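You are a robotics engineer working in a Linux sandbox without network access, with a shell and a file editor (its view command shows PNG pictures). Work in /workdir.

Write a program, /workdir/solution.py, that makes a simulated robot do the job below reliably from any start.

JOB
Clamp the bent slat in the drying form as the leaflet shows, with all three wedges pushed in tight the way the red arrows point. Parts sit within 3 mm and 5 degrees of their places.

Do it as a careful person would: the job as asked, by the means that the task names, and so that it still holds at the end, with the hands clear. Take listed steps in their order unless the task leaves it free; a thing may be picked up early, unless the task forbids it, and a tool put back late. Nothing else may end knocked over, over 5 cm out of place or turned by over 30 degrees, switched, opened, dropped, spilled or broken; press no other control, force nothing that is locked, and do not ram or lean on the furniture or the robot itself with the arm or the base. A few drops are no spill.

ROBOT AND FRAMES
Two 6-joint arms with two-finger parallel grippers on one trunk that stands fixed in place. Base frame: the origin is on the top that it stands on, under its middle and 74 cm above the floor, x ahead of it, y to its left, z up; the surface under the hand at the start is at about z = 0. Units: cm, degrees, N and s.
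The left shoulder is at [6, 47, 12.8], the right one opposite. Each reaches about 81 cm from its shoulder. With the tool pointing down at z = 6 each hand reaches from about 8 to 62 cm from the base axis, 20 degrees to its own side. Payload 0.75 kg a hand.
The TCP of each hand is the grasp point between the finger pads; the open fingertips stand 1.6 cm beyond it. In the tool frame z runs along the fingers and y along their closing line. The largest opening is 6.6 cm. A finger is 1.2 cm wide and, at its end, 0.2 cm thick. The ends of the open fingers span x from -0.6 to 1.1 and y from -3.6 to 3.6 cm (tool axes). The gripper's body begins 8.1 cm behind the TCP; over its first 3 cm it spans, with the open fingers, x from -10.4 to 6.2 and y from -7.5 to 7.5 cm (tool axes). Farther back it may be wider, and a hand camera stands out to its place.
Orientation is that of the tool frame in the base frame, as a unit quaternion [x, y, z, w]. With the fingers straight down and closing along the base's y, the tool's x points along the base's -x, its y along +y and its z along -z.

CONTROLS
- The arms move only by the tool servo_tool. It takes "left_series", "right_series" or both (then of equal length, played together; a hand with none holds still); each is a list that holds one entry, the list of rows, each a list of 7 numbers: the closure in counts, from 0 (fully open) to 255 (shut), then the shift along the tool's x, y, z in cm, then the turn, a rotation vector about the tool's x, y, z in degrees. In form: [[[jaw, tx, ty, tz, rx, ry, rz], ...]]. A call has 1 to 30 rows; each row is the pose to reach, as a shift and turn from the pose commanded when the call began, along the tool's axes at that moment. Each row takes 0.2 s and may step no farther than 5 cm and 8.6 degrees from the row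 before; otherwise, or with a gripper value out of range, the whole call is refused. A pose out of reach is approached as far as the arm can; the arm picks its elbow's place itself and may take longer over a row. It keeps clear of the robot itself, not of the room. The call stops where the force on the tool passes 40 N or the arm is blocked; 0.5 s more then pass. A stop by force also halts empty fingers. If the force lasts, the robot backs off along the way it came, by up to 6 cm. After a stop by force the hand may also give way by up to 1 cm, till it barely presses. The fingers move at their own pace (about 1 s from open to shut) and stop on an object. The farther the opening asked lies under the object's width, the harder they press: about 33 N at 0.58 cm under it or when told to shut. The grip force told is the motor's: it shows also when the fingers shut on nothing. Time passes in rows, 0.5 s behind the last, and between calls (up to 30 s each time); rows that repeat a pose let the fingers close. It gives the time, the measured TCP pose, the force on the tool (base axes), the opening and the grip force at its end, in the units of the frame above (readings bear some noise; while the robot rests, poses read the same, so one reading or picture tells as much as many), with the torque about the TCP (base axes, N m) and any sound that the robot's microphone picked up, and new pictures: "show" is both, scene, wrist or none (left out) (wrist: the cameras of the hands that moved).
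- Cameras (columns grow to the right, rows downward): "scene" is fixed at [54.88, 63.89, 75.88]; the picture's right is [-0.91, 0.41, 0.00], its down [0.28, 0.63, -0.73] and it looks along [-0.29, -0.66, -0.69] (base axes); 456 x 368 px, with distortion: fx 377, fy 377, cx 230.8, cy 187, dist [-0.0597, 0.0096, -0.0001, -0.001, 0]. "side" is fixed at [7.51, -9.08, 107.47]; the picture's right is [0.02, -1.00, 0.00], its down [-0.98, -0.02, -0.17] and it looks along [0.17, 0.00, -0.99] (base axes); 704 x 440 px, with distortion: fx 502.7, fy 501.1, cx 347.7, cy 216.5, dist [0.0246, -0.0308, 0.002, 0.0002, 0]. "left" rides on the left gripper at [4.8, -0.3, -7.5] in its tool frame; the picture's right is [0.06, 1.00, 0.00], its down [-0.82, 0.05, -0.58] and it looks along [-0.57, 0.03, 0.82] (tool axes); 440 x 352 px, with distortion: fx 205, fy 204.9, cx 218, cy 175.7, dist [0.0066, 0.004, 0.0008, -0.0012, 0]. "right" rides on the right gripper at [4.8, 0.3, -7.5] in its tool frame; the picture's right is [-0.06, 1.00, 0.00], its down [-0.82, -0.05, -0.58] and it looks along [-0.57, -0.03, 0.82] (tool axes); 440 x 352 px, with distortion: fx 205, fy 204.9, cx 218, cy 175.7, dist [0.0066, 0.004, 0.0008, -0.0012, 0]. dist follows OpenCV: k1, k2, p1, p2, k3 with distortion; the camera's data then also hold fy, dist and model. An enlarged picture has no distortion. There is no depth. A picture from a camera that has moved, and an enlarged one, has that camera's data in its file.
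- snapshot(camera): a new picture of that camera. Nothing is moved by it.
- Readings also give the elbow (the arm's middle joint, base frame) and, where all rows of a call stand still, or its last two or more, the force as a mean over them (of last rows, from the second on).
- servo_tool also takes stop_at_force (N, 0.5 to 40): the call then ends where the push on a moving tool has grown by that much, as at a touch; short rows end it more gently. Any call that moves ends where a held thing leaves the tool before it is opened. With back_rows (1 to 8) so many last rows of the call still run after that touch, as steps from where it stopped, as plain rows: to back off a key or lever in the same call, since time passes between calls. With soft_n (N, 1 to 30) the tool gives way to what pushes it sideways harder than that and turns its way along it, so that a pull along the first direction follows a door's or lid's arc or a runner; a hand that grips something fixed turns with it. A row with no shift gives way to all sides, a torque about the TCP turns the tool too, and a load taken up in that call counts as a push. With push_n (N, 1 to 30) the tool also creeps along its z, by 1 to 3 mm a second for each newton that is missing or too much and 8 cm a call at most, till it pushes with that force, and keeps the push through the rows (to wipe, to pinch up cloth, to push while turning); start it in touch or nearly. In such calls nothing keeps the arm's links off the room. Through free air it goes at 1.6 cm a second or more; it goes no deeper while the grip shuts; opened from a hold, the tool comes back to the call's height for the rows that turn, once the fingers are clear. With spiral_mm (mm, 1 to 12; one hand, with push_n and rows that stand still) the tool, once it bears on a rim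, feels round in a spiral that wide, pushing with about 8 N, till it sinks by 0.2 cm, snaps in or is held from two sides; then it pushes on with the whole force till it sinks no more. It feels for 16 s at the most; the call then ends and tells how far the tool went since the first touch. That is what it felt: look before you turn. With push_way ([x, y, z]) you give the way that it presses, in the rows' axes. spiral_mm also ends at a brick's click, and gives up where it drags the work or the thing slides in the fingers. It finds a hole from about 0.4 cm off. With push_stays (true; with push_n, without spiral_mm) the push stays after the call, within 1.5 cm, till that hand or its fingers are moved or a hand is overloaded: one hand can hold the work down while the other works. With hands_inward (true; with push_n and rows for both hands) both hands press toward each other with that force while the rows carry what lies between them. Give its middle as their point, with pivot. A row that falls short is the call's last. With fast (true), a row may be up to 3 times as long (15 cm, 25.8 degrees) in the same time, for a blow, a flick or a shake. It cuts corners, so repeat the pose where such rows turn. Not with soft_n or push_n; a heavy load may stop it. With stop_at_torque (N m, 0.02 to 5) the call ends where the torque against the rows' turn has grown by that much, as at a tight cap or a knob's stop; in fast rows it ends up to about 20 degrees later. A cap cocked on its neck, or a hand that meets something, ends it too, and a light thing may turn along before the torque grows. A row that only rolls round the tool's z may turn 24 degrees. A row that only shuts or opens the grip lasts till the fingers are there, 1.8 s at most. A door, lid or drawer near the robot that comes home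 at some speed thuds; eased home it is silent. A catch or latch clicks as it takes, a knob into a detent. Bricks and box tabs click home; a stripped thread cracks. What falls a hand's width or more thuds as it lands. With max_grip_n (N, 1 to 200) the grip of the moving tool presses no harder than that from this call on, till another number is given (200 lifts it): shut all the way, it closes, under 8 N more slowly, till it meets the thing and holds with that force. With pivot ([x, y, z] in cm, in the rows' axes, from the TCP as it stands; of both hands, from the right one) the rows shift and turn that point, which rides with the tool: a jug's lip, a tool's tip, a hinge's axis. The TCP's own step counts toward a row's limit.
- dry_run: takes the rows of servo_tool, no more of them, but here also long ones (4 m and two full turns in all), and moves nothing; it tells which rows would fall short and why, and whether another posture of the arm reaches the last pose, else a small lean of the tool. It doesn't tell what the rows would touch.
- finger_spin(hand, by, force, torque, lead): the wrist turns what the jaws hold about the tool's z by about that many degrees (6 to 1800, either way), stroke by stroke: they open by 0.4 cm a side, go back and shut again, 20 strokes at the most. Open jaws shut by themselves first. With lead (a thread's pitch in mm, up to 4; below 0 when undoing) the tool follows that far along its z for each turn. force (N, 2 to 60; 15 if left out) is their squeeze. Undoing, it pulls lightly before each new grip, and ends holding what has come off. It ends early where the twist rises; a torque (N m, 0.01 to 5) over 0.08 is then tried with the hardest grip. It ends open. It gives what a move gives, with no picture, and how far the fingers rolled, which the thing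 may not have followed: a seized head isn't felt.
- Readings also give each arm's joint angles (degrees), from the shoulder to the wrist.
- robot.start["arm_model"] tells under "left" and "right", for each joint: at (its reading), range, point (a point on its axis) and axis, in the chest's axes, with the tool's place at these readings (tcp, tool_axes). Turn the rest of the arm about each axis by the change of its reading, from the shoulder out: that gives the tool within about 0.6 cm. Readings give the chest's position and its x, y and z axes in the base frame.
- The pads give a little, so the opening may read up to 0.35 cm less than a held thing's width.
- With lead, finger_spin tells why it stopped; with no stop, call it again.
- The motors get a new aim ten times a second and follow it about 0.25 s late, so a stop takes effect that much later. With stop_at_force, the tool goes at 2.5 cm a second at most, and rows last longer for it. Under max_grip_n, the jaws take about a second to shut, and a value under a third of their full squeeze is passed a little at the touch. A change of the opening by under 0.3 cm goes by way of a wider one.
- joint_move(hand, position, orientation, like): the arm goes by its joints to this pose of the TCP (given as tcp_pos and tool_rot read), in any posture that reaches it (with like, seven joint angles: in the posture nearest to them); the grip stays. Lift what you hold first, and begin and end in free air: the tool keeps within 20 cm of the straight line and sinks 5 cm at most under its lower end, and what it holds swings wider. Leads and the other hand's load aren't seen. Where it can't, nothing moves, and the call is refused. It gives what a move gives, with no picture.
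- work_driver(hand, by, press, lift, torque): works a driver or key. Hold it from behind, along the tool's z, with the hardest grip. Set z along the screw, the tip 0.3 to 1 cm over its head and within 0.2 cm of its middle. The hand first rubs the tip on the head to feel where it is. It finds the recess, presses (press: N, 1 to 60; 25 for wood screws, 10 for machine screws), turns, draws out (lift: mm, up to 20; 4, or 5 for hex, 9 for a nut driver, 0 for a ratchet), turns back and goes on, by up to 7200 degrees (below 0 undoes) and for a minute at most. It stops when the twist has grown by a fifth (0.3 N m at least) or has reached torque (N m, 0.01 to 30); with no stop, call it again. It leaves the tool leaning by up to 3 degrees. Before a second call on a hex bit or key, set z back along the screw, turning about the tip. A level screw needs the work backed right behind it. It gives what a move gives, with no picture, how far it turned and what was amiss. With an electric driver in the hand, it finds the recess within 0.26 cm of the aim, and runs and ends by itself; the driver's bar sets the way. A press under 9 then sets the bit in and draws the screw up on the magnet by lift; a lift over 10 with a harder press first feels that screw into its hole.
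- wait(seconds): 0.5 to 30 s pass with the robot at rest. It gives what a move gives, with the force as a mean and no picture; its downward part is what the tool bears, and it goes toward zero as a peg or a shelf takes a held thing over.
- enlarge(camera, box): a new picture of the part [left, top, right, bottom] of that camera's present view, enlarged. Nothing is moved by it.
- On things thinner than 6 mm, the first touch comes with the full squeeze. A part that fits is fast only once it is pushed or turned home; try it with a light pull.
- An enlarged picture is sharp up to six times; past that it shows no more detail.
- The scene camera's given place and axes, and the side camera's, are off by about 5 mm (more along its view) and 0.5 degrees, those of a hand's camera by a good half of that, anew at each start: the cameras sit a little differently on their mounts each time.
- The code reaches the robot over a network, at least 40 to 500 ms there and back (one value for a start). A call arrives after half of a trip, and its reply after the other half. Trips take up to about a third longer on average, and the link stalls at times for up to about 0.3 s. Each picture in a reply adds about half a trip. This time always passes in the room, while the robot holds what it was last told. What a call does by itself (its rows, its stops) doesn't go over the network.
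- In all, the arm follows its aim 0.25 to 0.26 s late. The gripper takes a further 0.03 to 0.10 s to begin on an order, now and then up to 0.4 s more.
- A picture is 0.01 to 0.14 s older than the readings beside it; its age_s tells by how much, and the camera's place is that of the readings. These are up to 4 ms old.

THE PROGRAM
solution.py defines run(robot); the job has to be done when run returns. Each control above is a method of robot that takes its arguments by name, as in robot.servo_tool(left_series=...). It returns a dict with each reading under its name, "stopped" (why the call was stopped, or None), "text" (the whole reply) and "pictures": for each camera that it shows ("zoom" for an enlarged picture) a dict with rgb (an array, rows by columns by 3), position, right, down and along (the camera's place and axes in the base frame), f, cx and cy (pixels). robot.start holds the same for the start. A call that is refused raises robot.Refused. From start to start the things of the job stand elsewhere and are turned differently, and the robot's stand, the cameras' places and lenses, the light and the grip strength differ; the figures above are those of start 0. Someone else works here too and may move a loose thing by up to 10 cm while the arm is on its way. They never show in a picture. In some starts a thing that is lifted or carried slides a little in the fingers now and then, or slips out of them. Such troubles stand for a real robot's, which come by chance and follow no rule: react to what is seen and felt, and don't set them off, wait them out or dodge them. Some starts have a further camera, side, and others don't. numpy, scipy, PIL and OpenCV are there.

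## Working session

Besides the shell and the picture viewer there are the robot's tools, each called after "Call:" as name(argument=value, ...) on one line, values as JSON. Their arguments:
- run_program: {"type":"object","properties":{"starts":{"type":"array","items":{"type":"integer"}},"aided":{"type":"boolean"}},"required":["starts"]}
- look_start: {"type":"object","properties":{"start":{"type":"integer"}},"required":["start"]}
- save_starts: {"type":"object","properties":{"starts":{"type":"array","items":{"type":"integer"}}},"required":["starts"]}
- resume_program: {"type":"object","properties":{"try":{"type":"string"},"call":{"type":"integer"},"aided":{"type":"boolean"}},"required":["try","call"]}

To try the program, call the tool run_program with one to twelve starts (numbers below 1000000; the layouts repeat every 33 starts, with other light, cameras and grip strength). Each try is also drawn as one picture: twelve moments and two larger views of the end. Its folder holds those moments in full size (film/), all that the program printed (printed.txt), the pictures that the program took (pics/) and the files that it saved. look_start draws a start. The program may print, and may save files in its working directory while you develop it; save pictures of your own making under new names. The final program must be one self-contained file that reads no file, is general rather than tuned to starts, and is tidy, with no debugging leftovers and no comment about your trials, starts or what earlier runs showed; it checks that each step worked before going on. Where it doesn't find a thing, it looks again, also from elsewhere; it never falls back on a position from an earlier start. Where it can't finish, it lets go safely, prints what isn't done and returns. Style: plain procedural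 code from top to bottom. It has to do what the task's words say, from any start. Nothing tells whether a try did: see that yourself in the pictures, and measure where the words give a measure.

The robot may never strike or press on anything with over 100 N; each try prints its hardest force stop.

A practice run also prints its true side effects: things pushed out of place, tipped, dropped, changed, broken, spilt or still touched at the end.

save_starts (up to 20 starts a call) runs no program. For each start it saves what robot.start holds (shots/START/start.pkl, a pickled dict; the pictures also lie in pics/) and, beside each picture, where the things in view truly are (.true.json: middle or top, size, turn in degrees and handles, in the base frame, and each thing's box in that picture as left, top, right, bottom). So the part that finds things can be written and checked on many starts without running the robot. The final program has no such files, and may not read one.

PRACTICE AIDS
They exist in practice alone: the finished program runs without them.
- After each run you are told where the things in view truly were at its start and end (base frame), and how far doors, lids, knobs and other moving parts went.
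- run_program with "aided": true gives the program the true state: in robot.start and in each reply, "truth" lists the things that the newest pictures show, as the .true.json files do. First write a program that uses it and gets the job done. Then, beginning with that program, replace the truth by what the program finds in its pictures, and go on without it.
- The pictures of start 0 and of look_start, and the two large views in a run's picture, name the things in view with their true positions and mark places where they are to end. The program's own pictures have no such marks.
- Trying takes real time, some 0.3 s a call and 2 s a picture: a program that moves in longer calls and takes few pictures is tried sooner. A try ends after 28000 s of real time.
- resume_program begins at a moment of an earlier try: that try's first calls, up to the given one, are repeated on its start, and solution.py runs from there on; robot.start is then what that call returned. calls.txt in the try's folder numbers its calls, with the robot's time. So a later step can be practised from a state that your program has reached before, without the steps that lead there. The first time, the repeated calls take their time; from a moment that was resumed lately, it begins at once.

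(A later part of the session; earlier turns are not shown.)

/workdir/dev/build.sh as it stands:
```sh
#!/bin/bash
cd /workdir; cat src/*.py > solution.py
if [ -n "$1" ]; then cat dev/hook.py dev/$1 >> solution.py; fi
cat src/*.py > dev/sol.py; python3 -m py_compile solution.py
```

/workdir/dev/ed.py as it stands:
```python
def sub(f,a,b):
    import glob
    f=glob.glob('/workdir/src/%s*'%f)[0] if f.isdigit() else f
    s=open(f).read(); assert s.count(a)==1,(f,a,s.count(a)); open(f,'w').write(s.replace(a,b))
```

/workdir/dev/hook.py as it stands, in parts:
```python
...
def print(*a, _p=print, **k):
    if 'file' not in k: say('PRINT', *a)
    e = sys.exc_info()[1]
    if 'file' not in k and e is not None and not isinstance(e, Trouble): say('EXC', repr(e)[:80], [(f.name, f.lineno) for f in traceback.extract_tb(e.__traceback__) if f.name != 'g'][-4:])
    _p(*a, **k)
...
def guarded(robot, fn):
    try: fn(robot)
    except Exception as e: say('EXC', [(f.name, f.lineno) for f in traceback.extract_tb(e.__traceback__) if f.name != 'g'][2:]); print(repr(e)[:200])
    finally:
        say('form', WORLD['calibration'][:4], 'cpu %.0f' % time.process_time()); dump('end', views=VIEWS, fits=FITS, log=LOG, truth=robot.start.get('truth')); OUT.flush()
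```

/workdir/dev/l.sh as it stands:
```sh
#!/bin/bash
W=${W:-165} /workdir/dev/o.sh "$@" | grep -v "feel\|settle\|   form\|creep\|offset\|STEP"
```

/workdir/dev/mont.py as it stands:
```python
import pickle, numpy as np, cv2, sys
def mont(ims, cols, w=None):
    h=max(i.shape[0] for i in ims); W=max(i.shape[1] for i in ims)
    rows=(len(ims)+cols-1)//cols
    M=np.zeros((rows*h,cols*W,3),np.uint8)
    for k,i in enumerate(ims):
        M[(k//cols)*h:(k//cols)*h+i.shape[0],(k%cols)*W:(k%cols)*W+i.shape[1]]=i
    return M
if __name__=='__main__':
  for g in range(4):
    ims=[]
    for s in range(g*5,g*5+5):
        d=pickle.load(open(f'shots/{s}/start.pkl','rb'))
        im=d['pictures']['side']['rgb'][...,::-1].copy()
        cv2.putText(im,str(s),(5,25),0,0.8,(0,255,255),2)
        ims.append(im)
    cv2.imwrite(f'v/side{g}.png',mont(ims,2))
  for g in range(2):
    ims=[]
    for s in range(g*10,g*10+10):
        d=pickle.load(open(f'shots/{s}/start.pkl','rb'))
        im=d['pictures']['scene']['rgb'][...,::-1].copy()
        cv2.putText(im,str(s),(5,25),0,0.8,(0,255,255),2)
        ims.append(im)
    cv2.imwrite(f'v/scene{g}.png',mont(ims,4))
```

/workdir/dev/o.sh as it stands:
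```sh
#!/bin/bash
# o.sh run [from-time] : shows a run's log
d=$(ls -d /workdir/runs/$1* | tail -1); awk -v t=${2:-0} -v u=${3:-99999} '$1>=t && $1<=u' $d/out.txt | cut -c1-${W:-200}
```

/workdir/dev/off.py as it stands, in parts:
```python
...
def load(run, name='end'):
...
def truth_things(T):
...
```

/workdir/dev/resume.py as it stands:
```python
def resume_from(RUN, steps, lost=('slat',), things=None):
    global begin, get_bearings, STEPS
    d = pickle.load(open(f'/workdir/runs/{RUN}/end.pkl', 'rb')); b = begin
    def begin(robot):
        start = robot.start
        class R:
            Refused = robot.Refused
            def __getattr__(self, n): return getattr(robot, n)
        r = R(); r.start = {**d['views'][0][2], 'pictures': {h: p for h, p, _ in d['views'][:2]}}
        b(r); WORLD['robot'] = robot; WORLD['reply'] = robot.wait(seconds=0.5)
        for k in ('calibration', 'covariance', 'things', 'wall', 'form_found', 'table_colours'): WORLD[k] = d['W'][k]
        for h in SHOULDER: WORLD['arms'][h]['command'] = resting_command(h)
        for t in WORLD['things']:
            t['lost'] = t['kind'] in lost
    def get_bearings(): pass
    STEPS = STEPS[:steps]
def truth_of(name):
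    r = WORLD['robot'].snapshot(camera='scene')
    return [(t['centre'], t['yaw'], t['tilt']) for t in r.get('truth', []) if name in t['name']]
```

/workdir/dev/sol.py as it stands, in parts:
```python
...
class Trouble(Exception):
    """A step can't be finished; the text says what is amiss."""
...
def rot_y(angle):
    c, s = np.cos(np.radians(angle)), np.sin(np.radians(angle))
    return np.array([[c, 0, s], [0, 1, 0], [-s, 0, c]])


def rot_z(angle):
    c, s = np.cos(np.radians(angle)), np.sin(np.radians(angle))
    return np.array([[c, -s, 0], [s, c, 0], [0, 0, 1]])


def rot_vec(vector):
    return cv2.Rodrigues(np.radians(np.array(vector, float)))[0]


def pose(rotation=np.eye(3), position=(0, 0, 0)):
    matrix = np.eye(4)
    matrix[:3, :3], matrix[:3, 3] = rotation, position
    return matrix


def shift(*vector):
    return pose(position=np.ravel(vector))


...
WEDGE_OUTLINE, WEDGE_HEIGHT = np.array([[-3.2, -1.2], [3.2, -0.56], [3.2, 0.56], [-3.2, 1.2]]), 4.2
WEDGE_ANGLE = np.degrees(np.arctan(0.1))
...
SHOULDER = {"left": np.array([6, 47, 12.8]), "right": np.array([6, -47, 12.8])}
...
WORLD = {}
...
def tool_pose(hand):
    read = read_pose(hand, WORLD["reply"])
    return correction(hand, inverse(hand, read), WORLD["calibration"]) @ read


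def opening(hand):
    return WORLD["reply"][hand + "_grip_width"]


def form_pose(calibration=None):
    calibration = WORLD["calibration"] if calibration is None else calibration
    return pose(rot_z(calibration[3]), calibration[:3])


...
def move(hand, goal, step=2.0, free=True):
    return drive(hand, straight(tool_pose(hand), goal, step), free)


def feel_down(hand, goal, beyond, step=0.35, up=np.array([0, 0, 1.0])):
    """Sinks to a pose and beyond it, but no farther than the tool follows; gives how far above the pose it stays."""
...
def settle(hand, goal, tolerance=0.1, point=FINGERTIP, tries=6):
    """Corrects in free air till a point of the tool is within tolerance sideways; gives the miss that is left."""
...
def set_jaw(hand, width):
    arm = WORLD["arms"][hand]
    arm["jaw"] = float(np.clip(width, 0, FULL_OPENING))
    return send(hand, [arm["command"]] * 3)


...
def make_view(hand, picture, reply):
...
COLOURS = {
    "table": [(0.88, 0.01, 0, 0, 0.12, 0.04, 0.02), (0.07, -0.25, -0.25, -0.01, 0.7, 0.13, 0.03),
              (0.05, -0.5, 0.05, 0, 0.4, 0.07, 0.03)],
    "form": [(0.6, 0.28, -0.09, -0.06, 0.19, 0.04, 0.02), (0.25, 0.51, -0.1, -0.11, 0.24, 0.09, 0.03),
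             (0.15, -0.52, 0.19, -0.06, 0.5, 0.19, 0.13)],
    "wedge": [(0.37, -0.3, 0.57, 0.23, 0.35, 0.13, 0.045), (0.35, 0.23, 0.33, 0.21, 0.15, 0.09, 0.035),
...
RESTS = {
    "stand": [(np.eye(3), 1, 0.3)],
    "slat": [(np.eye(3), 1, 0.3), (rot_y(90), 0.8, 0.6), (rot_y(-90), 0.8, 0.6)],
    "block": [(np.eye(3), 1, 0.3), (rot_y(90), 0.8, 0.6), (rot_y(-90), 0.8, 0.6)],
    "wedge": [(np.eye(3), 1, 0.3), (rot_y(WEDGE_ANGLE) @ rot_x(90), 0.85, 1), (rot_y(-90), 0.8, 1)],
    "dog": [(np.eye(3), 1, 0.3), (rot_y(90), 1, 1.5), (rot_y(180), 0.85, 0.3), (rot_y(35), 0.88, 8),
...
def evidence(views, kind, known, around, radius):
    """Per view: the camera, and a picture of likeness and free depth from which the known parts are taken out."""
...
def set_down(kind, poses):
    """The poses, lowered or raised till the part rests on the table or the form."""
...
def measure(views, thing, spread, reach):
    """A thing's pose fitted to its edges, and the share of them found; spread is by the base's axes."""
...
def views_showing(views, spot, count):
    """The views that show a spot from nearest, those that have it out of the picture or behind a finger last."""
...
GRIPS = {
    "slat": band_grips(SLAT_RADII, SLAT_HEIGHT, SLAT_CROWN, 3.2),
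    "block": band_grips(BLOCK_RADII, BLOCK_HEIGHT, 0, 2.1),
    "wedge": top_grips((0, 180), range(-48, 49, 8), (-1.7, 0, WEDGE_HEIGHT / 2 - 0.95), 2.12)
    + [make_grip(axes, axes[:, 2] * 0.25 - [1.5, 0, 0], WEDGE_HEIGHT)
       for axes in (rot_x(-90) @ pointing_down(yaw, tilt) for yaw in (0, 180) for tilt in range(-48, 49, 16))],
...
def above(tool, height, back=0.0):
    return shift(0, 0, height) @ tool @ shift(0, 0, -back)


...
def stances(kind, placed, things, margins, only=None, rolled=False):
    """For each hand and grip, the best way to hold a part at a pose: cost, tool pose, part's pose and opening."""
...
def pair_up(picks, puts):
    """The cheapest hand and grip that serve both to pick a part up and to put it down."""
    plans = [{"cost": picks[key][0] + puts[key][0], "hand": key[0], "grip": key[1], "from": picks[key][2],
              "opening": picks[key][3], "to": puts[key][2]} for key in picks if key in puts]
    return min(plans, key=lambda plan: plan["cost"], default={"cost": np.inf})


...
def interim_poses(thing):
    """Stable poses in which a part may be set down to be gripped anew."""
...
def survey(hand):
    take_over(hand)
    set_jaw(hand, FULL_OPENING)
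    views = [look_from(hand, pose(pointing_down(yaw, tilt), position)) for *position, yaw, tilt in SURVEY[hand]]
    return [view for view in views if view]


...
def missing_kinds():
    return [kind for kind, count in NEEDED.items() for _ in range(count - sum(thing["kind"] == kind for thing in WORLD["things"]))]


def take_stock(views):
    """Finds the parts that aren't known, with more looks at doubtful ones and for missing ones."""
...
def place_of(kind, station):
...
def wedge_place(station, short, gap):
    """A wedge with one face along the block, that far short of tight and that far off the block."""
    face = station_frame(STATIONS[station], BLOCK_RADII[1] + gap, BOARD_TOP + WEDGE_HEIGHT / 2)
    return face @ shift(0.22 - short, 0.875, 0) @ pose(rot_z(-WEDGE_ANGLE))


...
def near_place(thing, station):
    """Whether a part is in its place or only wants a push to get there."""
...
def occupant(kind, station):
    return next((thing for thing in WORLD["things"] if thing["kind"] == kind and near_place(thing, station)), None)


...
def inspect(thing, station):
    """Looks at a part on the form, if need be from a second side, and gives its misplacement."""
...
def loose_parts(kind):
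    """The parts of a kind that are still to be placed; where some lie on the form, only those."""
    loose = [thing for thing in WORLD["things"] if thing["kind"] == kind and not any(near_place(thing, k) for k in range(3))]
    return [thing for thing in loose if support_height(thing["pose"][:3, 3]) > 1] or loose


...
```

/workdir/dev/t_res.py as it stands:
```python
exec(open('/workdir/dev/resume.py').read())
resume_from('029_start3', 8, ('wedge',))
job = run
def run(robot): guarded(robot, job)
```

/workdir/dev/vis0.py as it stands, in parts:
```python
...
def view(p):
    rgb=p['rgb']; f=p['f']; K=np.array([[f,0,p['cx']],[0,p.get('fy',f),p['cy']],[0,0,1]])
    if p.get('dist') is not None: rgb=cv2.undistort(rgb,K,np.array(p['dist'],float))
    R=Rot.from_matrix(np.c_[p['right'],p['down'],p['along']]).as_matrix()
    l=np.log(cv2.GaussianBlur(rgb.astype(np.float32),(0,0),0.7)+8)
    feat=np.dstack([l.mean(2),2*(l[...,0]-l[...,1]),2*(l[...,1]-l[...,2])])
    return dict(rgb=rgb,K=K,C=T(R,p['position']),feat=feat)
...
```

View /workdir/v/a.png

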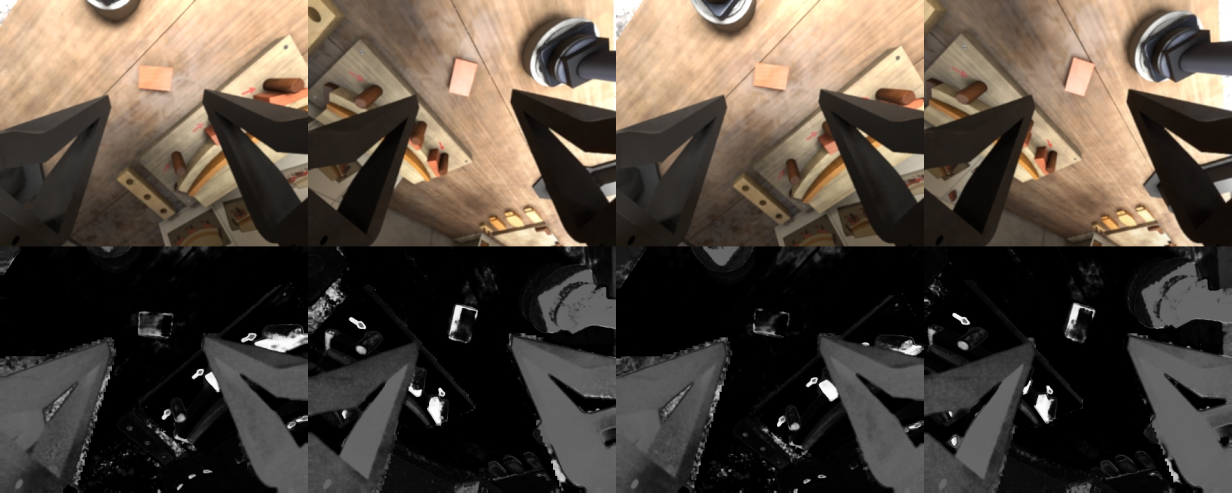

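```bash
cd /workdir && cat > /tmp/e.py <<'EOF'
import sys; sys.path.insert(0,'/workdir/dev')
from ed import sub
sub('50','''    if kind == "wedge" and abs(thing["pose"][2, 1]) > 0.74:
        # A wedge on its side is first stood on its thick end, for which any later grip across its thickness will do.
        puts = {(hand, number): (12, None, goal) for hand in SHOULDER for number, grip in enumerate(GRIPS[kind])
                if grip["width"] < WEDGE_HEIGHT}
''','')
sub('50','''        for interim in interim_poses(thing):
            holds = stances(kind, interim, things, (1.6,), {*picks, *puts})
            first, second = pair_up(picks, holds), pair_up(holds, puts)
            if first["cost"] + second["cost"] + 6 < plan["cost"]:
                plan = {**first, "cost": first["cost"] + second["cost"] + 6, "final": False}
    return plan
''','''        interims = [stances(kind, interim, things, (1.6,)) for interim in interim_poses(thing)]
        for _ in range(3):
            puts = one_regrip_before(interims, puts)
            plan = min(plan, {**pair_up(picks, puts), "final": False}, key=lambda option: option["cost"])
    return plan
''')
sub('50','''def plan_carry(thing, goal, by_way=True):''','''def one_regrip_before(interims, puts):
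    """For each hand and grip, the best stance at an interim pose from which a new grip leads on to one of the puts."""
    best = {}
    for holds in interims:
        onward = pair_up(holds, puts)["cost"] + 6
        for key, (cost, *stance) in holds.items():
            if cost + onward < best.get(key, [np.inf])[0]:
                best[key] = (cost + onward, *stance)
    return best


def plan_carry(thing, goal, by_way=True):''')
sub('50','''{"dog": [rot_y(90)], "wedge": [np.eye(3), rot_y(-90)]}.get(kind, [np.eye(3)])''','''{"dog": [rot_y(90)], "wedge": [rest[0] for rest in RESTS["wedge"]]}.get(kind, [np.eye(3)])''')
sub('50','''for yaw in (0, 180) for tilt in range(-48, 49, 16))],''','''for yaw in (0, 180) for tilt in (-46, -40, -20, 0, 20, 40, 46))],''')
sub('30','''"drift": np.eye(4),
            "features"''','''"drift": np.eye(4), "glare": rgb[..., 0] > 246,
            "features"''')
sub('40','''        density = {name: sum(share / np.prod(numbers[3:]) * np.exp(-0.5 * sum(
            ((channel - mean) / spread) ** 2 for channel, mean, spread in zip(colour, numbers[:3], numbers[3:])))
            for share, *numbers in swatches).astype(np.float32) for name, swatches in COLOURS.items()}
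''','''        density = {name: sum(share / np.prod(numbers[3:]) * np.exp(-0.5 * sum(
            ((channel - mean) / spread) ** 2 for channel, mean, spread in zip(colour, numbers[:3], numbers[3:])))
            for share, *numbers in swatches).astype(np.float32) for name, swatches in COLOURS.items()}
        density["wedge"] += view["glare"] * density["overexposed wedge"]
''')
sub('40','''    "dog": [(0.5, -0.58''','''    "overexposed wedge": [(0.6, 0.2, 0.1, 0.04, 0.18, 0.17, 0.05)],
    "dog": [(0.5, -0.58''')
EOF
python3 /tmp/e.py; dev/build.sh t_res.py; echo "[('030_start3','wedge',(39,40),(15.3,-5,1.5)),('030_start3','wedge',(54,55),(14,-3.5,1.5)),('030_start3','wedge',(69,70),(12.6,-1.5,1.5)),('030_start3','wedge',(103,104),(9,3.5,1.5))]" > dev/cases.txt; python3 dev/lean.py 5 6 11 12 13 14
cat > dev/tmp2.py <<'EOF'
import sys,time; sys.path.insert(0,'/workdir/dev')
from off import *
d=pickle.load(open('/workdir/runs/030_start3/end.pkl','rb')); WORLD.clear(); WORLD.update(d['W']); WORLD['held']={}
goal=form_pose()@wedge_place(2,1.7,.19)
for yaw,xy in ((-131.5,(16.8,-6.5)),(30,(20,-20)),(100,(45,-40)),(-60,(25,25))):
  th={'kind':'wedge','pose':set_down('wedge',pose(rot_z(yaw)@RESTS['wedge'][1][0],(*xy,1))[None])[0]}
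  for k in range(5):
    t0=time.time(); p=plan_carry(th,goal)
    if p['cost']==np.inf: print('inf'); break
    print('  %.1f'%p['cost'],p['hand'],p['grip'],p['to'][:3,3],p['to'][2,:3],'%.0fs'%(time.time()-t0),end=';'); th['pose']=p['to']
    if p['final']: print(); break
EOF
python3 dev/tmp2.py
```

```text
5 029_start3 wedge truth [21.1, -10.4, 0.9] -127.0 90 | [(array([ 20.53, -10.35,   0.89]), 'yaw 53 tilt 91 t0.72 loose 1')] 0.7s
6 029_start3 wedge truth [21.1, -10.3, 0.9] -127.0 90 | [(array([ 20.54, -10.32,   0.89]), 'yaw 53 tilt 92 t0.74 loose 1')] 0.6s
11 030_start3 wedge truth [15.9, -4.9, 0.9] 43.0 90 | [(array([15.37, -4.92,  1.01]), 'yaw 43 tilt 92 t0.61 loose 8')] 4.5s
12 030_start3 wedge truth [14.4, -3.2, 0.9] 39.0 90 | [(array([13.81, -3.33,  0.94]), 'yaw -140 tilt 92 t0.54 loose 8')] 3.8s
13 030_start3 wedge truth [13.1, -1.5, 0.9] 38.0 90 | [(array([12.48, -1.49,  0.92]), 'yaw -142 tilt 85 t0.69 loose 8')] 3.8s
14 030_start3 wedge truth [9.6, 3.8, 0.9] 34.0 90 | [] 0.4s
  30.7 right 36 [ 15.   -15.     0.72] [-0.1  1.   0. ] 13s;  24.7 right 33 [ 39.   -39.     3.05] [1. 0. 0.] 14s;  11.3 right 11 [ 39.  -39.    1.8] [0. 0. 1.] 13s;  1.2 right 6 [ 32.85 -13.53   4.7 ] [0. 0. 1.] 1s;
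  30.7 right 36 [ 15.   -15.     0.72] [-0.1  1.   0. ] 19s;  24.7 right 33 [ 39.   -39.     3.05] [1. 0. 0.] 19s;  11.3 right 11 [ 39.  -39.    1.8] [0. 0. 1.] 20s;  1.2 right 6 [ 32.85 -13.53   4.7 ] [0. 0. 1.] 1s;
  30.7 right 29 [ 39.   -42.     0.72] [-0.1  1.   0. ] 19s;  24.6 right 33 [ 39.   -42.     3.05] [1. 0. 0.] 16s;  11.3 right 11 [ 39.  -42.    1.8] [0. 0. 1.] 14s;  1.2 right 6 [ 32.85 -13.53   4.7 ] [0. 0. 1.] 1s;
  32.1 left 29 [33.   27.    0.72] [-0.1  1.   0. ] 15s;  26.0 left 33 [33.   27.    3.05] [1. 0. 0.] 14s;  12.7 left 11 [ 15.  -15.    1.8] [0. 0. 1.] 13s;  1.2 right 6 [ 32.85 -13.53   4.7 ] [0. 0. 1.] 1s;
```

```bash
cd /workdir && cat > /tmp/e.py <<'EOF'
import sys; sys.path.insert(0,'/workdir/dev')
from ed import sub
sub('60','''"wedge": [pose(rot_z(180)), shift(1.4, 0, 0), shift(-1.4, 0, 0)]}''','''"wedge": [shift(1.4, 0, 0), shift(-1.4, 0, 0)] + [pose(rot_z(180 + k * WEDGE_ANGLE)) for k in (0, 2, -2)]}''')
sub('90','for _ in range(7):\n        if not loose','for _ in range(10):\n        if not loose')
EOF
python3 /tmp/e.py; dev/build.sh t_res.py
```

```text
(no output)
```

Call:
resume_program(try="029_start3", call=489, aided=true)

```text
start 3: the program ran to its end; ended at 1165 s after 121 calls; force stops 0; side effects: none; picture: runs/031_start3/film.png
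truly, at the start (base frame, cm): bent slat middle [31.7, 23.7, 2.6], turned 173.0 degrees; curved clamping block middle [47.4, 42.5, 1.5], turned 28.0 degrees; bench dog middle [20.5, -20.8, 1.2], turned 106.0 degrees; wedge middle [22.0, -39.7, 2.1], turned -154.0 degrees; bench dog middle [8.1, -20.7, 3.8], turned -50.0 degrees; wedge middle [10.0, -6.6, 2.1], turned -133.0 degrees; bench dog middle [20.7, 6.5, 3.8], turned -157.0 degrees; wedge middle [31.2, -36.2, 2.1], turned -86.0 degrees; dog stand middle [35.0, -25.0, 1.3], turned -90.0 degrees; leaflet middle [56.3, -10.1, 13.3], turned -94.0 degrees
truly, at the end (base frame, cm): bent slat middle [36.5, -1.4, 5.4], turned -90.0 degrees; curved clamping block middle [35.0, -1.6, 4.3], turned -90.0 degrees; bench dog middle [31.0, -12.4, 4.6], turned -138.0 degrees; wedge middle [17.4, -6.4, 0.9], turned 49.0 degrees; bench dog middle [29.3, -1.3, 4.6], turned 17.0 degrees; wedge middle [19.8, -13.3, 2.1], turned -94.0 degrees; bench dog middle [31.1, 9.9, 4.6], turned -35.0 degrees; wedge middle [33.1, 9.2, 4.9], turned -113.0 degrees; dog stand middle [35.0, -25.0, 1.3], turned -90.0 degrees; wide splat middle [31.2, 64.7, 1.0], turned -1.0 degrees; narrow slat middle [22.5, 64.7, 1.0], turned 2.0 degrees; narrow slat middle [39.7, 64.7, 1.0], turned -3.0 degrees; round peg middle [47.0, 64.0, 2.3], turned -90.0 degrees; peg stand middle [47.0, 66.5, 0.9], turned -90.0 degrees; round peg middle [47.0, 69.0, 2.3], turned -90.0 degrees
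trouble: no hand has room to push the block
trouble: no hand has room to push the block
trouble: no hand has room to push the block
trouble: no hand has room to push the block
not done: block, dog 1, dog 2, dog 3, wedge 1, wedge 2, wedge 3
```

```bash
cd /workdir; W=170 dev/l.sh 031_start3 1140 3000 | grep -v "ERROR" | head -60
```

```text
1144.2    lies block True v[37] share 0.78 n 142 ['0.78', '0.80'] change [-0.04 -0.05  0.06  0.02 -0.18  0.13]
1144.2 PRINT trouble: no hand has room to push the block
1152.3    lies slat True v[38] share 0.88 n 100  change [-0.    0.   -0.01 -0.08  0.02  0.  ]
1158.1    lies block True v[39] share 0.80 n 147 ['0.81', '0.79'] change [-0.02 -0.03  0.04  0.02 -0.17  0.07]
1158.1 PRINT trouble: no hand has room to push the block
1164.7 PRINT not done: block, dog 1, dog 2, dog 3, wedge 1, wedge 2, wedge 3
1164.7 form [34.42 -1.59 -0.15 -0.13] cpu 30
```

```bash
cd /workdir && W=190 dev/o.sh 031_start3 900 1145 | grep -v "feel\|settle\|creep" | head -50; grep -n "ERROR block" runs/030_start3/out.txt | head -4
```

```text
 912.7   search wedge [2, 3] ['[16.75 -6.62  0.63] yaw -131.8 tilt 89.5 t0.51'] cpu 8.0
 940.4   search wedge [4, 5] ['[ 19.25 -13.42   1.81] yaw 85.9 tilt 0.1 t0.75'] cpu 0.6
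 959.5   search wedge [6, 7] [] cpu 0.6
 972.3   search wedge [6, 7, 8] [] cpu 0.4
1017.0   search wedge [9, 10, 11, 12] [] cpu 1.6
1055.6   search wedge [9, 10, 11, 12] [] cpu 1.4
1098.0   search wedge [9, 10, 11, 12] [] cpu 1.9
1098.0 STEP slat None
1110.4    form v[32] share 0.93 n 125 [ 0.01  0.03  0.04 -0.01  0.03 -0.12]
1110.4    lies slat True v[32] share 0.88 n 104  change [-0.    0.31  0.   -0.05 -0.02 -0.54]
1110.4  ERROR slat None [-0.03  0.36  0.1  -0.62 -0.21 -0.77]
1110.4 STEP block None
1116.2    form v[33] share 0.92 n 208 [ 0.02 -0.02  0.   -0.1   0.03 -0.09]
1116.2    lies block True v[33] share 0.77 n 141 ['0.73', '0.82'] change [-0.11 -0.01  0.09  0.04 -0.44  0.1 ]
1116.2  ERROR block None [-0.2  -0.58  0.13  0.31 -1.46  1.17]
1116.2 PRINT trouble: no hand has room to push the block
1116.2 STEP slat None
1124.3    form v[34] share 0.93 n 123 [ 0.02  0.08  0.03  0.    0.02 -0.12]
1124.3    lies slat True v[34] share 0.88 n 100  change [ 0.    0.01 -0.01 -0.11  0.01 -0.04]
1124.3  ERROR slat None [-0.03  0.37  0.09 -0.72 -0.2  -0.81]
1124.3 STEP block None
1130.2    form v[35] share 0.95 n 216 [ 0.   -0.04 -0.01 -0.08  0.03 -0.08]
1130.2    lies block True v[35] share 0.81 n 148 ['0.74', '0.76'] change [-0.04 -0.05  0.07 -0.04 -0.25  0.04]
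1130.2  ERROR block None [-0.24 -0.63  0.19  0.27 -1.71  1.21]
1130.2 PRINT trouble: no hand has room to push the block
1130.2 STEP slat None
1138.3    form v[36] share 0.92 n 124 [ 0.03  0.06  0.04  0.02  0.01 -0.13]
1138.3    lies slat True v[36] share 0.89 n 101  change [-0.    0.07 -0.   -0.07  0.   -0.12]
1138.3  ERROR slat None [-0.03  0.44  0.09 -0.79 -0.19 -0.93]
1138.3 STEP block None
1144.2    form v[37] share 0.95 n 218 [ 0.01 -0.03 -0.01 -0.07  0.03 -0.09]
1144.2    lies block True v[37] share 0.78 n 142 ['0.78', '0.80'] change [-0.04 -0.05  0.06  0.02 -0.18  0.13]
1144.2  ERROR block None [-0.28 -0.67  0.25  0.29 -1.89  1.34]
1144.2 PRINT trouble: no hand has room to push the block
1144.2 STEP slat None
11: 972.1  ERROR block None [-0.11 -0.53  0.05  0.31 -1.07  1.02]
174:2056.2  ERROR block None [-0.15 -0.38  0.01  0.37 -1.02  0.81]
236:2514.5  ERROR block None [-0.14 -0.17 -0.04  0.41 -0.91  0.46]
281:2690.4  ERROR block None [-0.12 -0.15 -0.07  0.36 -0.87  0.37]
```

```bash
cd /workdir && cat > /tmp/e.py <<'EOF'
import sys; sys.path.insert(0,'/workdir/dev')
from ed import sub
sub('40','''    if kind == "dog":
        starts += [seat for seat in (form_pose() @ place_of(kind, k) for k in range(3)) if norm(seat[:2, 3] - spot[:2]) < 2.5]
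''','')
sub('40','''def search(views, kind, count''','''def at_station(views, kind, station):
    """A dog or wedge at its station, where its neighbours hide much of its colour: found by its edges alone."""
    seat = form_pose() @ place_of(kind, station)
    views = views_showing(views, seat[:3, 3], 3)
    fits = [measure(views, {"kind": kind, "pose": seat @ shift(-short, 0, 0)}, [0.3, 0.3, 0.1, 0.5, 0.5, 2], 0.45)
            for short in ((0, 0.8, 1.6) if kind == "wedge" else (0,))]
    found, share = max(fits, key=lambda fit: fit[1])
    return {"kind": kind, "pose": found, "loose": 0.6, "trust": 2.5 * (share - 0.6)}


def search(views, kind, count''')
sub('40','''    layers = evidence(views, kind, known, around, radius)
    for spot in likely''','''    for station in range(3) if kind in ("dog", "wedge") else ():
        if not occupant(kind, station, known) and norm((form_pose() @ place_of(kind, station))[:2, 3] - around[:2]) < radius:
            found += [thing for thing in [at_station(views, kind, station)] if thing["trust"] > 0.42]
    layers = evidence(views, kind, known, around, radius)
    for spot in likely''')
sub('90','''def occupant(kind, station):
    return next((thing for thing in WORLD["things"] if thing["kind"] == kind and near_place(thing, station)), None)''','''def occupant(kind, station, among=None):
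    among = WORLD["things"] if among is None else among
    return next((thing for thing in among if thing["kind"] == kind and near_place(thing, station)), None)''')
sub('90','''    covered, doubted = occupant(*(("block", None) if thing["kind"] == "slat" else ("wedge", 1))), False
    for rounds in range(5):
        error = inspect(thing, None)
        if covered or error[0] > -0.2:
            return rounds > 0
''','''    covered = occupant("block", None) if thing["kind"] == "slat" else any(occupant("wedge", k) for k in range(3))
    home, doubted = form_pose() @ place_of(thing["kind"], None), False
    for rounds in range(5):
        error = inspect(thing, None)
        if error[0] > (-0.4 if occupant("dog", 1) else -0.2):
            thing["pose"] = home
        if covered or thing["pose"] is home:
            return rounds > 0
''')
sub('90','''            thing["pose"] = form_pose() @ place_of(thing["kind"], None)
    raise Trouble(f"the {thing['kind']} doesn't go home")''','''            thing["pose"] = home
    raise Trouble(f"the {thing['kind']} doesn't go home")''')
EOF
python3 /tmp/e.py; dev/build.sh t_res.py
cat > dev/tmp2.py <<'EOF'
import sys,time; sys.path.insert(0,'/workdir/dev')
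from off import *
for run,sets in (('031_start3',[(2,3),(6,7),range(9,16),range(9,20),range(9,32)]),('030_start3',[(2,3),range(42,53)]),('029_start9',[(122,123),(136,137),range(2,11)]),('027_start16',[(75,76),range(2,11)])):
  d=pickle.load(open(f'/workdir/runs/{run}/end.pkl','rb')); WORLD.clear(); WORLD.update(d['W']); WORLD['held']={}; ALL=WORLD['things']
  for ids in sets:
    vs=[make_view(*d['views'][k]) for k in ids]; T=[t for k in ids for t in truth_things(d['views'][k][2]['truth'])]
    out=''
    for kind in ('dog','wedge'):
      for st in range(3):
        seat=(form_pose()@place_of(kind,st))[:3,3]
        WORLD['things']=[t for t in ALL if t['kind'] in ('leaflet','stand') or any(u['kind']==t['kind'] and norm(u['pose'][:3,3]-t['pose'][:3,3])<2 for u in T)]
        there=any(t['kind']==kind and norm(t['pose'][:3,3]-seat)<2.5 for t in T)
        out+=' %s%d%s%.2f'%(kind[0],st,'+' if there else '-',at_station(vs,kind,st)['trust']/2.5+.6)
    print(run,list(ids)[:3],len(vs),out)
EOF
python3 dev/tmp2.py
```

```text
031_start3 [2, 3] 2  d0+1.00 d1+0.84 d2+0.00 w0+0.98 w1-0.53 w2-0.00
031_start3 [6, 7] 2  d0+0.00 d1+0.00 d2+0.80 w0+0.00 w1-0.24 w2-0.30
031_start3 [9, 10, 11] 7  d0+0.49 d1+0.58 d2+0.61 w0+0.75 w1-0.32 w2-0.29
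031_start3 [9, 10, 11] 11  d0+0.81 d1+0.80 d2+0.61 w0+0.87 w1-0.40 w2-0.29
031_start3 [9, 10, 11] 23  d0+0.73 d1+0.81 d2+0.84 w0+0.79 w1-0.48 w2-0.41
030_start3 [2, 3] 2  d0+1.00 d1+0.86 d2+0.00 w0+0.97 w1-0.52 w2-0.00
030_start3 [42, 43, 44] 11  d0+0.95 d1+0.76 d2+0.66 w0+0.87 w1+0.87 w2-0.36
029_start9 [122, 123] 2  d0+0.66 d1+0.74 d2+0.76 w0+0.83 w1-0.36 w2-0.41
029_start9 [136, 137] 2  d0+0.79 d1+0.64 d2+0.60 w0+0.81 w1-0.30 w2-0.46
029_start9 [2, 3, 4] 9  d0-0.27 d1-0.21 d2-0.25 w0-0.16 w1-0.21 w2-0.27
027_start16 [75, 76] 2  d0+0.95 d1+0.90 d2-0.26 w0-0.32 w1-0.39 w2-0.38
027_start16 [2, 3, 4] 9  d0-0.25 d1-0.18 d2-0.22 w0-0.17 w1-0.21 w2-0.33
```

```bash
cd /workdir && cat > /tmp/e.py <<'EOF'
import sys; sys.path.insert(0,'/workdir/dev')
from ed import sub
sub('40','''if thing["trust"] > 0.42]''','''if thing["trust"] > 0.15]''')
sub('90','''        if not loose_parts(kind):
            take_stock(survey("right") + survey("left"))
''','')
sub('90','''                oriented = True
''','''                oriented = True
            elif set(missing_kinds()) - {"stand"}:
                take_stock(survey("right") + survey("left"))
''')
EOF
python3 /tmp/e.py
cat > dev/t_res.py <<'EOF'
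exec(open('/workdir/dev/resume.py').read())
resume_from('029_start3', 8, ())
_b = begin
def begin(robot):
    _b(robot); WORLD['things'] = [t for t in WORLD['things'] if t['kind'] != 'wedge']
def get_bearings(): take_stock(survey("right") + survey("left"))
job = run
def run(robot): guarded(robot, job)
EOF
dev/build.sh t_res.py
```

```text
(no output)
```

Call:
resume_program(try="029_start3", call=489, aided=true)

```text
start 3: the program ran to its end; ended at 2206 s after 667 calls; force stops 0; side effects: none; picture: runs/032_start3/film.png
truly, at the start (base frame, cm): bent slat middle [31.7, 23.7, 2.6], turned 173.0 degrees; curved clamping block middle [47.4, 42.5, 1.5], turned 28.0 degrees; bench dog middle [20.5, -20.8, 1.2], turned 106.0 degrees; wedge middle [22.0, -39.7, 2.1], turned -154.0 degrees; bench dog middle [8.1, -20.7, 3.8], turned -50.0 degrees; wedge middle [10.0, -6.6, 2.1], turned -133.0 degrees; bench dog middle [20.7, 6.5, 3.8], turned -157.0 degrees; wedge middle [31.2, -36.2, 2.1], turned -86.0 degrees; dog stand middle [35.0, -25.0, 1.3], turned -90.0 degrees; leaflet middle [56.3, -10.1, 13.3], turned -94.0 degrees
truly, at the end (base frame, cm): bent slat middle [36.5, -1.4, 5.4], turned -90.0 degrees; curved clamping block middle [35.0, -1.6, 4.3], turned -90.0 degrees; bench dog middle [31.0, -12.4, 4.6], turned -138.0 degrees; wedge middle [43.7, -41.7, 3.2], turned 137.0 degrees; bench dog middle [29.3, -1.3, 4.6], turned 17.0 degrees; wedge middle [31.4, -1.4, 4.9], turned -95.0 degrees; bench dog middle [31.1, 9.9, 4.6], turned -35.0 degrees; wedge middle [33.1, 9.2, 4.9], turned -113.0 degrees; dog stand middle [35.0, -25.0, 1.3], turned -90.0 degrees; wide splat middle [31.2, 64.7, 1.0], turned -1.0 degrees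; narrow slat middle [22.5, 64.7, 1.0], turned 2.0 degrees; narrow slat middle [39.7, 64.7, 1.0], turned -3.0 degrees; round peg middle [47.0, 64.0, 2.3], turned -90.0 degrees; peg stand middle [47.0, 66.5, 0.9], turned -90.0 degrees; round peg middle [47.0, 69.0, 2.3], turned -90.0 degrees
trouble: the wedge can't be made out in the hand
the part is put down by feel: the wedge can't be made out in the hand
trouble: the wedge can't be made out in the hand
trouble: the wedge isn't in the fingers as it should be
the part is put down by feel: the wedge isn't in the fingers as it should be
trouble: the wedge isn't in the fingers as it should be
the part is put down by feel: the wedge isn't in the fingers as it should be
trouble: the wedge isn't in the fingers as it should be
the part is put down by feel: the wedge isn't in the fingers as it should be
trouble: the wedge isn't in the fingers as it should be
the part is put down by feel: the wedge isn't in the fingers as it should be
not done: wedge 3
```

```bash
cd /workdir; W=170 dev/l.sh 032_start3 900 4000 | grep -v "ERROR\|lies [sbd].* True\|lies wedge True v[^ ]* share \(0.9\|1.0\)" | head -60
```

```text
 949.0   search wedge [2, 3, 4, 5] ['[ 19.24 -13.33   1.9 ] yaw 86.8 tilt 0.2 t0.67', '[16.78 -6.42  0.81] yaw -130.6 tilt 88.3 t0.63', '[32.62  9.16  4.72] yaw 67.1 tilt
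 989.7  EXCESS 0 -0.053
 989.7   plan wedge [ 19.24 -13.33   1.9 ] cost 2.1 right 6 True cpu 1.2
 989.7   plan wedge [16.78 -6.42  0.81] cost inf None None True cpu 0.7
 989.7  PICK wedge right [ 19.16 -14.67   4.57] yaw -93.2 tilt 0.2 -> [30.62 -4.39  7.38] yaw -95.8 tilt 0.0
1017.6  pick wedge True opening 2.13
1020.0    in hand v[30] share 1.00 n 78 change [-0.19  0.08  0.05 -0.16  0.24  0.87] opening 2.13
1044.0  let go right [ 0.1  -0.   -0.1  -0.06  0.08 -0.06] F [1.3, 2.6, 7.5]
1060.1  EXCESS 1 -1.774
1060.1  push wedge right [30.22 -7.63  5.6 ] yaw 94.1 tilt 21.8 length 1.77
1090.3  PUSHED wedge from 0.00 to 1.47 went 1.459
1102.8  EXCESS 1 -0.219
1131.6  PUSHED wedge from 1.46 to 1.68 went 1.666
1144.3  EXCESS 1 0.003
1144.3   plan wedge [16.78 -6.42  0.81] cost inf None None True cpu 0.9
1144.3   plan wedge [16.78 -6.42  0.81] cost 31.3 right 36 False cpu 14.9
1144.3  PICK wedge right [17.96 -5.11  2.24] yaw -130.6 tilt 5.0 -> [ 16.73 -15.     2.18] yaw 180.0 tilt 5.7
1184.9  pick wedge True opening 4.1
1188.0    in hand v[48] share 1.00 n 52 change [ 0.1  -0.05  0.08  0.57  0.65 -0.83] opening 4.1
1199.5  let go right [ 0.03 -0.01  0.06 -0.01  0.25  0.02] F [-0.8, -1.8, 5.9]
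1204.1   plan wedge [ 15.   -15.     0.72] cost inf None None True cpu 0.7
1204.1   plan wedge [ 15.   -15.     0.72] cost 25.3 right 33 False cpu 20.3
1204.1  PICK wedge right [ 15.72 -15.     1.95] yaw 180.0 tilt 51.7 -> [ 38.18 -39.82   2.21] yaw 45.0 tilt 44.0
1246.3  pick wedge True opening 4.07
1256.6    in hand v[54] share 1.00 n 65 change [-0.11 -0.01  0.07 -0.12  0.28  0.08] opening 4.07
1266.7  let go right [-0.13 -0.08  0.08  0.07  0.01  0.71] F [-1.9, -0.4, 6.7]
1272.1   plan wedge [ 39.   -39.     3.05] cost inf None None True cpu 0.7
1272.1   plan wedge [ 39.   -39.     3.05] cost 11.9 right 11 False cpu 16.0
1272.1  PICK wedge right [ 37.53 -37.53   2.61] yaw 135.0 tilt 50.0 -> [ 39.   -38.57   3.88] yaw 90.0 tilt 40.0
1318.8  pick wedge True opening 1.88
1325.7 PRINT trouble: the wedge can't be made out in the hand
1356.5  let go right [-0. -0. -0.  0.  0. -0.] F [-2.0, -2.0, 18.1]
1378.9   search wedge [63, 64] ['[ 39.33 -38.91   3.43] yaw 34.2 tilt 89.5 t0.79'] cpu 5.2
1432.2  EXCESS 0 -0.055
1442.4  EXCESS 1 0.001
1442.4   plan wedge [ 39.33 -38.91   3.43] cost inf None None True cpu 0.5
1442.4   plan wedge [ 39.33 -38.91   3.43] cost 11.8 right 11 False cpu 17.9
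1442.4  PICK wedge right [ 37.8  -37.49   3.02] yaw 139.2 tilt 49.5 -> [ 39.   -38.57   3.88] yaw 90.0 tilt 40.0
1492.3  pick wedge True opening 1.9
1499.2 PRINT trouble: the wedge can't be made out in the hand
1509.8    in hand v[88] share 0.76 n 22 change [ 1.49 -0.02  1.71 -1.43 -0.47  0.84] opening 1.45
1521.3  let go right [ 0.53  0.19 -0.32  0.15 -0.78 -0.49] F [-2.5, -2.1, 16.6]
1542.8   search wedge [89, 90] ['[ 39.48 -38.99   3.26] yaw -10.2 tilt 89.5 t0.71'] cpu 3.6
1593.8  EXCESS 0 -0.053
1603.6  EXCESS 1 0.002
1603.6   plan wedge [ 39.48 -38.99   3.26] cost inf None None True cpu 0.5
1603.6   plan wedge [ 39.48 -38.99   3.26] cost 11.8 right 11 False cpu 11.7
1603.6  PICK wedge right [ 37.99 -37.52   2.84] yaw 135.7 tilt 49.5 -> [ 39.   -38.57   3.88] yaw 90.0 tilt 40.0
1647.4  pick wedge True opening 1.95
1654.4 PRINT trouble: the wedge isn't in the fingers as it should be
1679.7  let go right [ 0. -0.  0. -0.  0.  0.] F [-4.6, 0.6, 18.5]
1702.1   search wedge [113, 114] ['[ 40.56 -40.     3.23] yaw -4.4 tilt 88.7 t0.81'] cpu 3.3
1752.7  EXCESS 0 -0.052
1762.5  EXCESS 1 0.006
1762.5   plan wedge [ 40.56 -40.     3.23] cost inf None None True cpu 0.5
1762.5   plan wedge [ 40.56 -40.     3.23] cost 11.8 right 11 False cpu 11.1
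1762.5  PICK wedge right [ 39.04 -38.56   2.84] yaw 137.4 tilt 48.7 -> [ 39.31 -42.31   3.88] yaw -45.0 tilt 40.0
1810.0  pick wedge True opening 1.95
1821.2 PRINT trouble: the wedge isn't in the fingers as it should be
1851.1  let go right [ 0.  0. -0.  0. -0.  0.] F [-3.8, -0.6, 15.4]
```

```bash
cd /workdir && W=200 dev/o.sh 032_start3 1272 1357 | head -24; python3 - <<'EOF'
import pickle,cv2,numpy as np
d=pickle.load(open('/workdir/runs/032_start3/end.pkl','rb'))
ims=[]
for k in (55,57,58,59,60,61):
    h,p,r=d['views'][k]; w=[t for t in r.get('truth',[]) if t['name']=='wedge' and t['centre'][1]<-25]
    print(k,r['time_s'],r['right_grip_width'],r['right_tcp_pos'],[(t['centre'],t['yaw'],t['tilt']) for t in w])
    ims.append(cv2.resize(p['rgb'][...,::-1],(400,320)))
cv2.imwrite('/workdir/v/a.png',np.vstack([np.hstack(ims[:3]),np.hstack(ims[3:])]))
EOF
```

```text
1272.1   plan wedge [ 39.   -39.     3.05] cost inf None None True cpu 0.7
1272.1   plan wedge [ 39.   -39.     3.05] cost 11.9 right 11 False cpu 16.0
1272.1  PICK wedge right [ 37.53 -37.53   2.61] yaw 135.0 tilt 50.0 -> [ 39.   -38.57   3.88] yaw 90.0 tilt 40.0
1296.7    lies wedge True v[56] share 0.95 n 82  change [ 0.23 -0.09 -0.16  0.12  0.24  0.06]
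1301.7    lies wedge True v[58] share 1.00 n 71  change [-0.12 -0.01 -0.3  -0.28 -0.58 -0.26]
1313.0     feel right beyond 0 left [ 0.13  0.19 -0.03] F [0.6, -0.1, 1.5]
1318.8  pick wedge True opening 1.88
1325.7 PRINT trouble: the wedge can't be made out in the hand
1336.3 PRINT the part is put down by feel: the wedge can't be made out in the hand
1356.5     feel right beyond 0.25 left [ 0.38 -0.11  2.85] F [-2.0, -2.0, 18.1]
1356.5  let go right [-0. -0. -0.  0.  0. -0.] F [-2.0, -2.0, 18.1]
55 1296.7 6.59 [35.23, -34.91, 10.6] [([39.6, -38.8, 3.2], 45.0, 90)]
57 1301.7 3.66 [37.52, -36.68, 8.34] [([39.6, -38.8, 3.2], 45.0, 90)]
58 1301.7 3.66 [37.52, -36.68, 8.34] [([39.6, -38.8, 3.2], 45.0, 90)]
59 1325.7 1.44 [39.22, -38.9, 8.48] [([39.2, -36.4, 6.1], 91.0, 11)]
60 1325.7 1.44 [39.22, -38.9, 8.48] [([39.2, -36.4, 6.1], 91.0, 11)]
61 1336.3 1.44 [36.98, -36.62, 6.98] [([39.0, -38.7, 4.8], -48.0, 99)]
```

View /workdir/v/a.png

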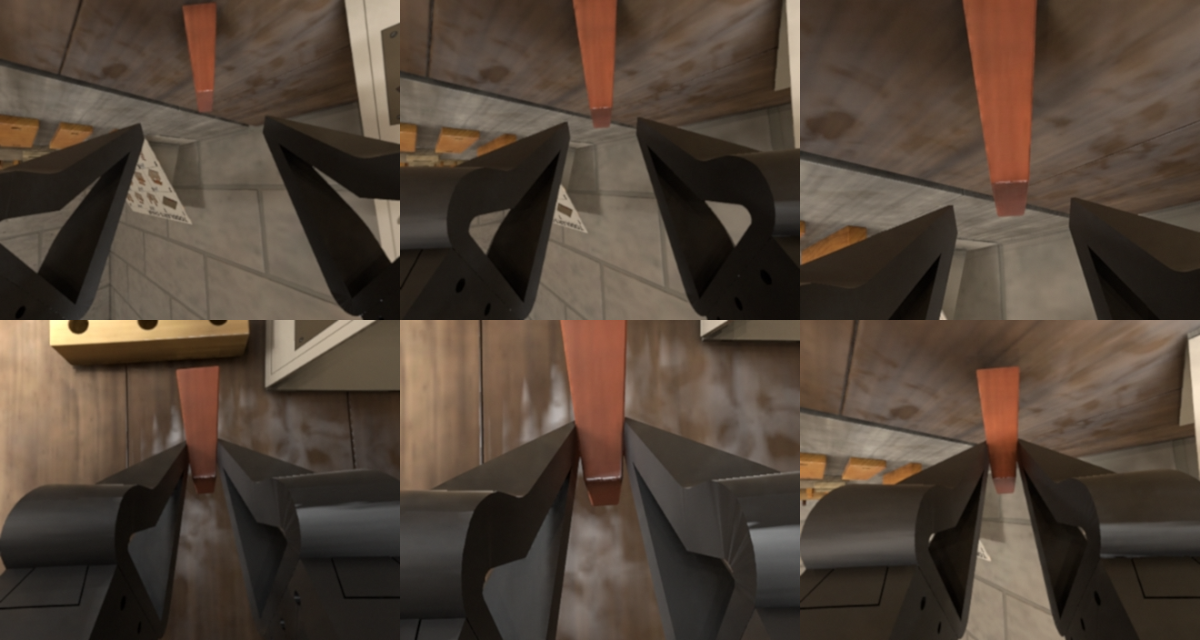

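```bash
cd /workdir && awk '$2>1311 && $2<1320' runs/032_start3/calls.txt; head -3 runs/032_start3/calls.txt
cat > dev/t_res.py <<'EOF'
exec(open('/workdir/dev/resume.py').read())
resume_from('032_start3', 8, ())
def job(robot):
    begin(robot); h = 'right'; WORLD['arms'][h]['jaw'] = 3.7; base = tool_pose(h)
    def tell(tag): print(tag, 'open', opening(h), 'grip', WORLD['reply'][h + '_grasp_force'], tool_pose(h)[:3, 3] - base[:3, 3], [(t['centre'], t['tilt']) for t in robot.snapshot(camera=h)['truth'] if t['name'] == 'wedge' and t['centre'][1] < -25])
    for F in (5, 12, 200):
        robot.servo_tool(right_series=[[[255, 0, 0, 0, 0, 0, 0]] * 6], max_grip_n=F); set_jaw(h, 0); tell('shut %d' % F)
        WORLD['reply'] = robot.wait(seconds=3); tell(' wait')
        move(h, above(base, 2), 1.0, False); tell(' lifted')
        WORLD['reply'] = robot.wait(seconds=5); tell(' wait')
        feel_down(h, base, 0); set_jaw(h, 3.7); move(h, base, 0.5, False); settle(h, base)
def run(robot): guarded(robot, job)
EOF
dev/build.sh t_res.py
```

```text
709 1311.7 s servo_tool
710 1313.0 s servo_tool
711 1314.1 s servo_tool
712 1315.1 s servo_tool
713 1317.0 s servo_tool
714 1318.8 s servo_tool
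1 1.0 s joint_move
2 4.1 s servo_tool
3 5.2 s joint_move
```

Call:
resume_program(try="032_start3", call=712, aided=true)

```text
start 3: the program ran to its end; ended at 1419 s after 61 calls; force stops 0; side effects: none; picture: runs/033_start3/film.png
truly, at the start (base frame, cm): bent slat middle [31.7, 23.7, 2.6], turned 173.0 degrees; curved clamping block middle [47.4, 42.5, 1.5], turned 28.0 degrees; bench dog middle [20.5, -20.8, 1.2], turned 106.0 degrees; wedge middle [22.0, -39.7, 2.1], turned -154.0 degrees; bench dog middle [8.1, -20.7, 3.8], turned -50.0 degrees; wedge middle [10.0, -6.6, 2.1], turned -133.0 degrees; bench dog middle [20.7, 6.5, 3.8], turned -157.0 degrees; wedge middle [31.2, -36.2, 2.1], turned -86.0 degrees; dog stand middle [35.0, -25.0, 1.3], turned -90.0 degrees; leaflet middle [56.3, -10.1, 13.3], turned -94.0 degrees
truly, at the end (base frame, cm): bent slat middle [36.5, -1.4, 5.4], turned -90.0 degrees; curved clamping block middle [35.0, -1.6, 4.3], turned -90.0 degrees; bench dog middle [31.0, -12.4, 4.6], turned -138.0 degrees; wedge middle [39.6, -38.8, 3.2], turned 135.0 degrees; bench dog middle [29.3, -1.3, 4.6], turned 18.0 degrees; wedge middle [31.4, -1.3, 4.9], turned -96.0 degrees; bench dog middle [31.1, 9.9, 4.6], turned -35.0 degrees; wedge middle [33.1, 9.2, 4.9], turned -113.0 degrees; dog stand middle [35.0, -25.0, 1.3], turned -90.0 degrees; leaflet middle [56.3, -10.1, 13.3], turned -94.0 degrees; wide splat middle [31.2, 64.7, 1.0], turned -1.0 degrees; narrow slat middle [22.5, 64.7, 1.0], turned 2.0 degrees; narrow slat middle [39.7, 64.7, 1.0], turned -3.0 degrees; round peg middle [47.0, 64.0, 2.3], turned -90.0 degrees; peg stand middle [47.0, 66.5, 0.9], turned -90.0 degrees;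 round peg middle [47.0, 69.0, 2.3], turned -90.0 degrees
shut 5 open 2.13 grip 3.6 [-0.02 -0.03  0.03] [([39.5, -38.9, 3.2], 90)]
 wait open 2.13 grip 3.9 [-0.02 -0.02  0.07] [([39.5, -39.0, 3.2], 90)]
 lifted open 1.89 grip 5.9 [-0.03 -0.07  2.14] [([39.5, -39.0, 3.6], 76)]
 wait open 1.89 grip 5.9 [0.05 0.01 2.28] [([39.6, -39.0, 3.7], 74)]
shut 12 open 2.06 grip 9.8 [0.09 0.09 0.22] [([39.5, -38.8, 3.2], 90)]
 wait open 2.06 grip 9.5 [0.1  0.11 0.22] [([39.6, -38.8, 3.2], 90)]
 lifted open 1.92 grip 9.1 [-0.04  0.02  2.21] [([39.6, -39.1, 3.8], 69)]
 wait open 1.92 grip 9.6 [0.01 0.06 2.3 ] [([39.7, -39.0, 3.8], 67)]
shut 200 open 1.96 grip 33.0 [0.13 0.09 0.3 ] [([39.6, -38.8, 3.2], 90)]
 wait open 1.96 grip 33.4 [0.12 0.08 0.3 ] [([39.6, -38.8, 3.2], 90)]
 lifted open 1.89 grip 32.9 [-0.05 -0.05  2.14] [([39.6, -39.1, 4.0], 78)]
 wait open 1.56 grip 32.9 [ 0.06 -0.06  2.41] [([39.5, -38.9, 3.4], 92)]
```

```bash
cd /workdir && cat > dev/t_res.py <<'EOF'
exec(open('/workdir/dev/resume.py').read())
resume_from('032_start3', 8, ())
def job(robot):
    begin(robot); h = 'right'; WORLD['arms'][h]['jaw'] = 3.7; base0 = tool_pose(h)
    W = base0 @ inv(GRIPS['wedge'][11]['pose'])
    def tell(tag): print(tag, opening(h), [(t['centre'], t['tilt']) for t in robot.snapshot(camera=h)['truth'] if t['name'] == 'wedge' and t['centre'][1] < -25])
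    for F, dx, dz in ((14, 1.5, -0.9), (200, 1.5, -0.9), (200, 3.0, -0.9)):
        base = W @ shift(dx, 0, dz) @ inv(W) @ base0
        move(h, base, 0.5, False); settle(h, base)
        robot.servo_tool(right_series=[[[255, 0, 0, 0, 0, 0, 0]] * 6], max_grip_n=F); set_jaw(h, 0); tell('shut %d %.1f' % (F, dx))
        move(h, above(base, 4), 1.0, False); WORLD['reply'] = robot.wait(seconds=4); tell(' lifted')
        up = above(base, 4) @ pose(rot_y(0)); turned = pose(rot_vec(W[:3, 1] * 45 * np.sign(W[:3, 1] @ np.cross(base[:3, 2], [0, 0, -1]))) @ up[:3, :3], up[:3, 3])
        move(h, turned, 1.0, False); WORLD['reply'] = robot.wait(seconds=4); tell(' turned 45')
        move(h, up, 1.0, False); tell(' back')
        feel_down(h, base, 0); set_jaw(h, 3.7); move(h, base, 0.5, False)
def run(robot): guarded(robot, job)
EOF
dev/build.sh t_res.py
```

```text
(no output)
```

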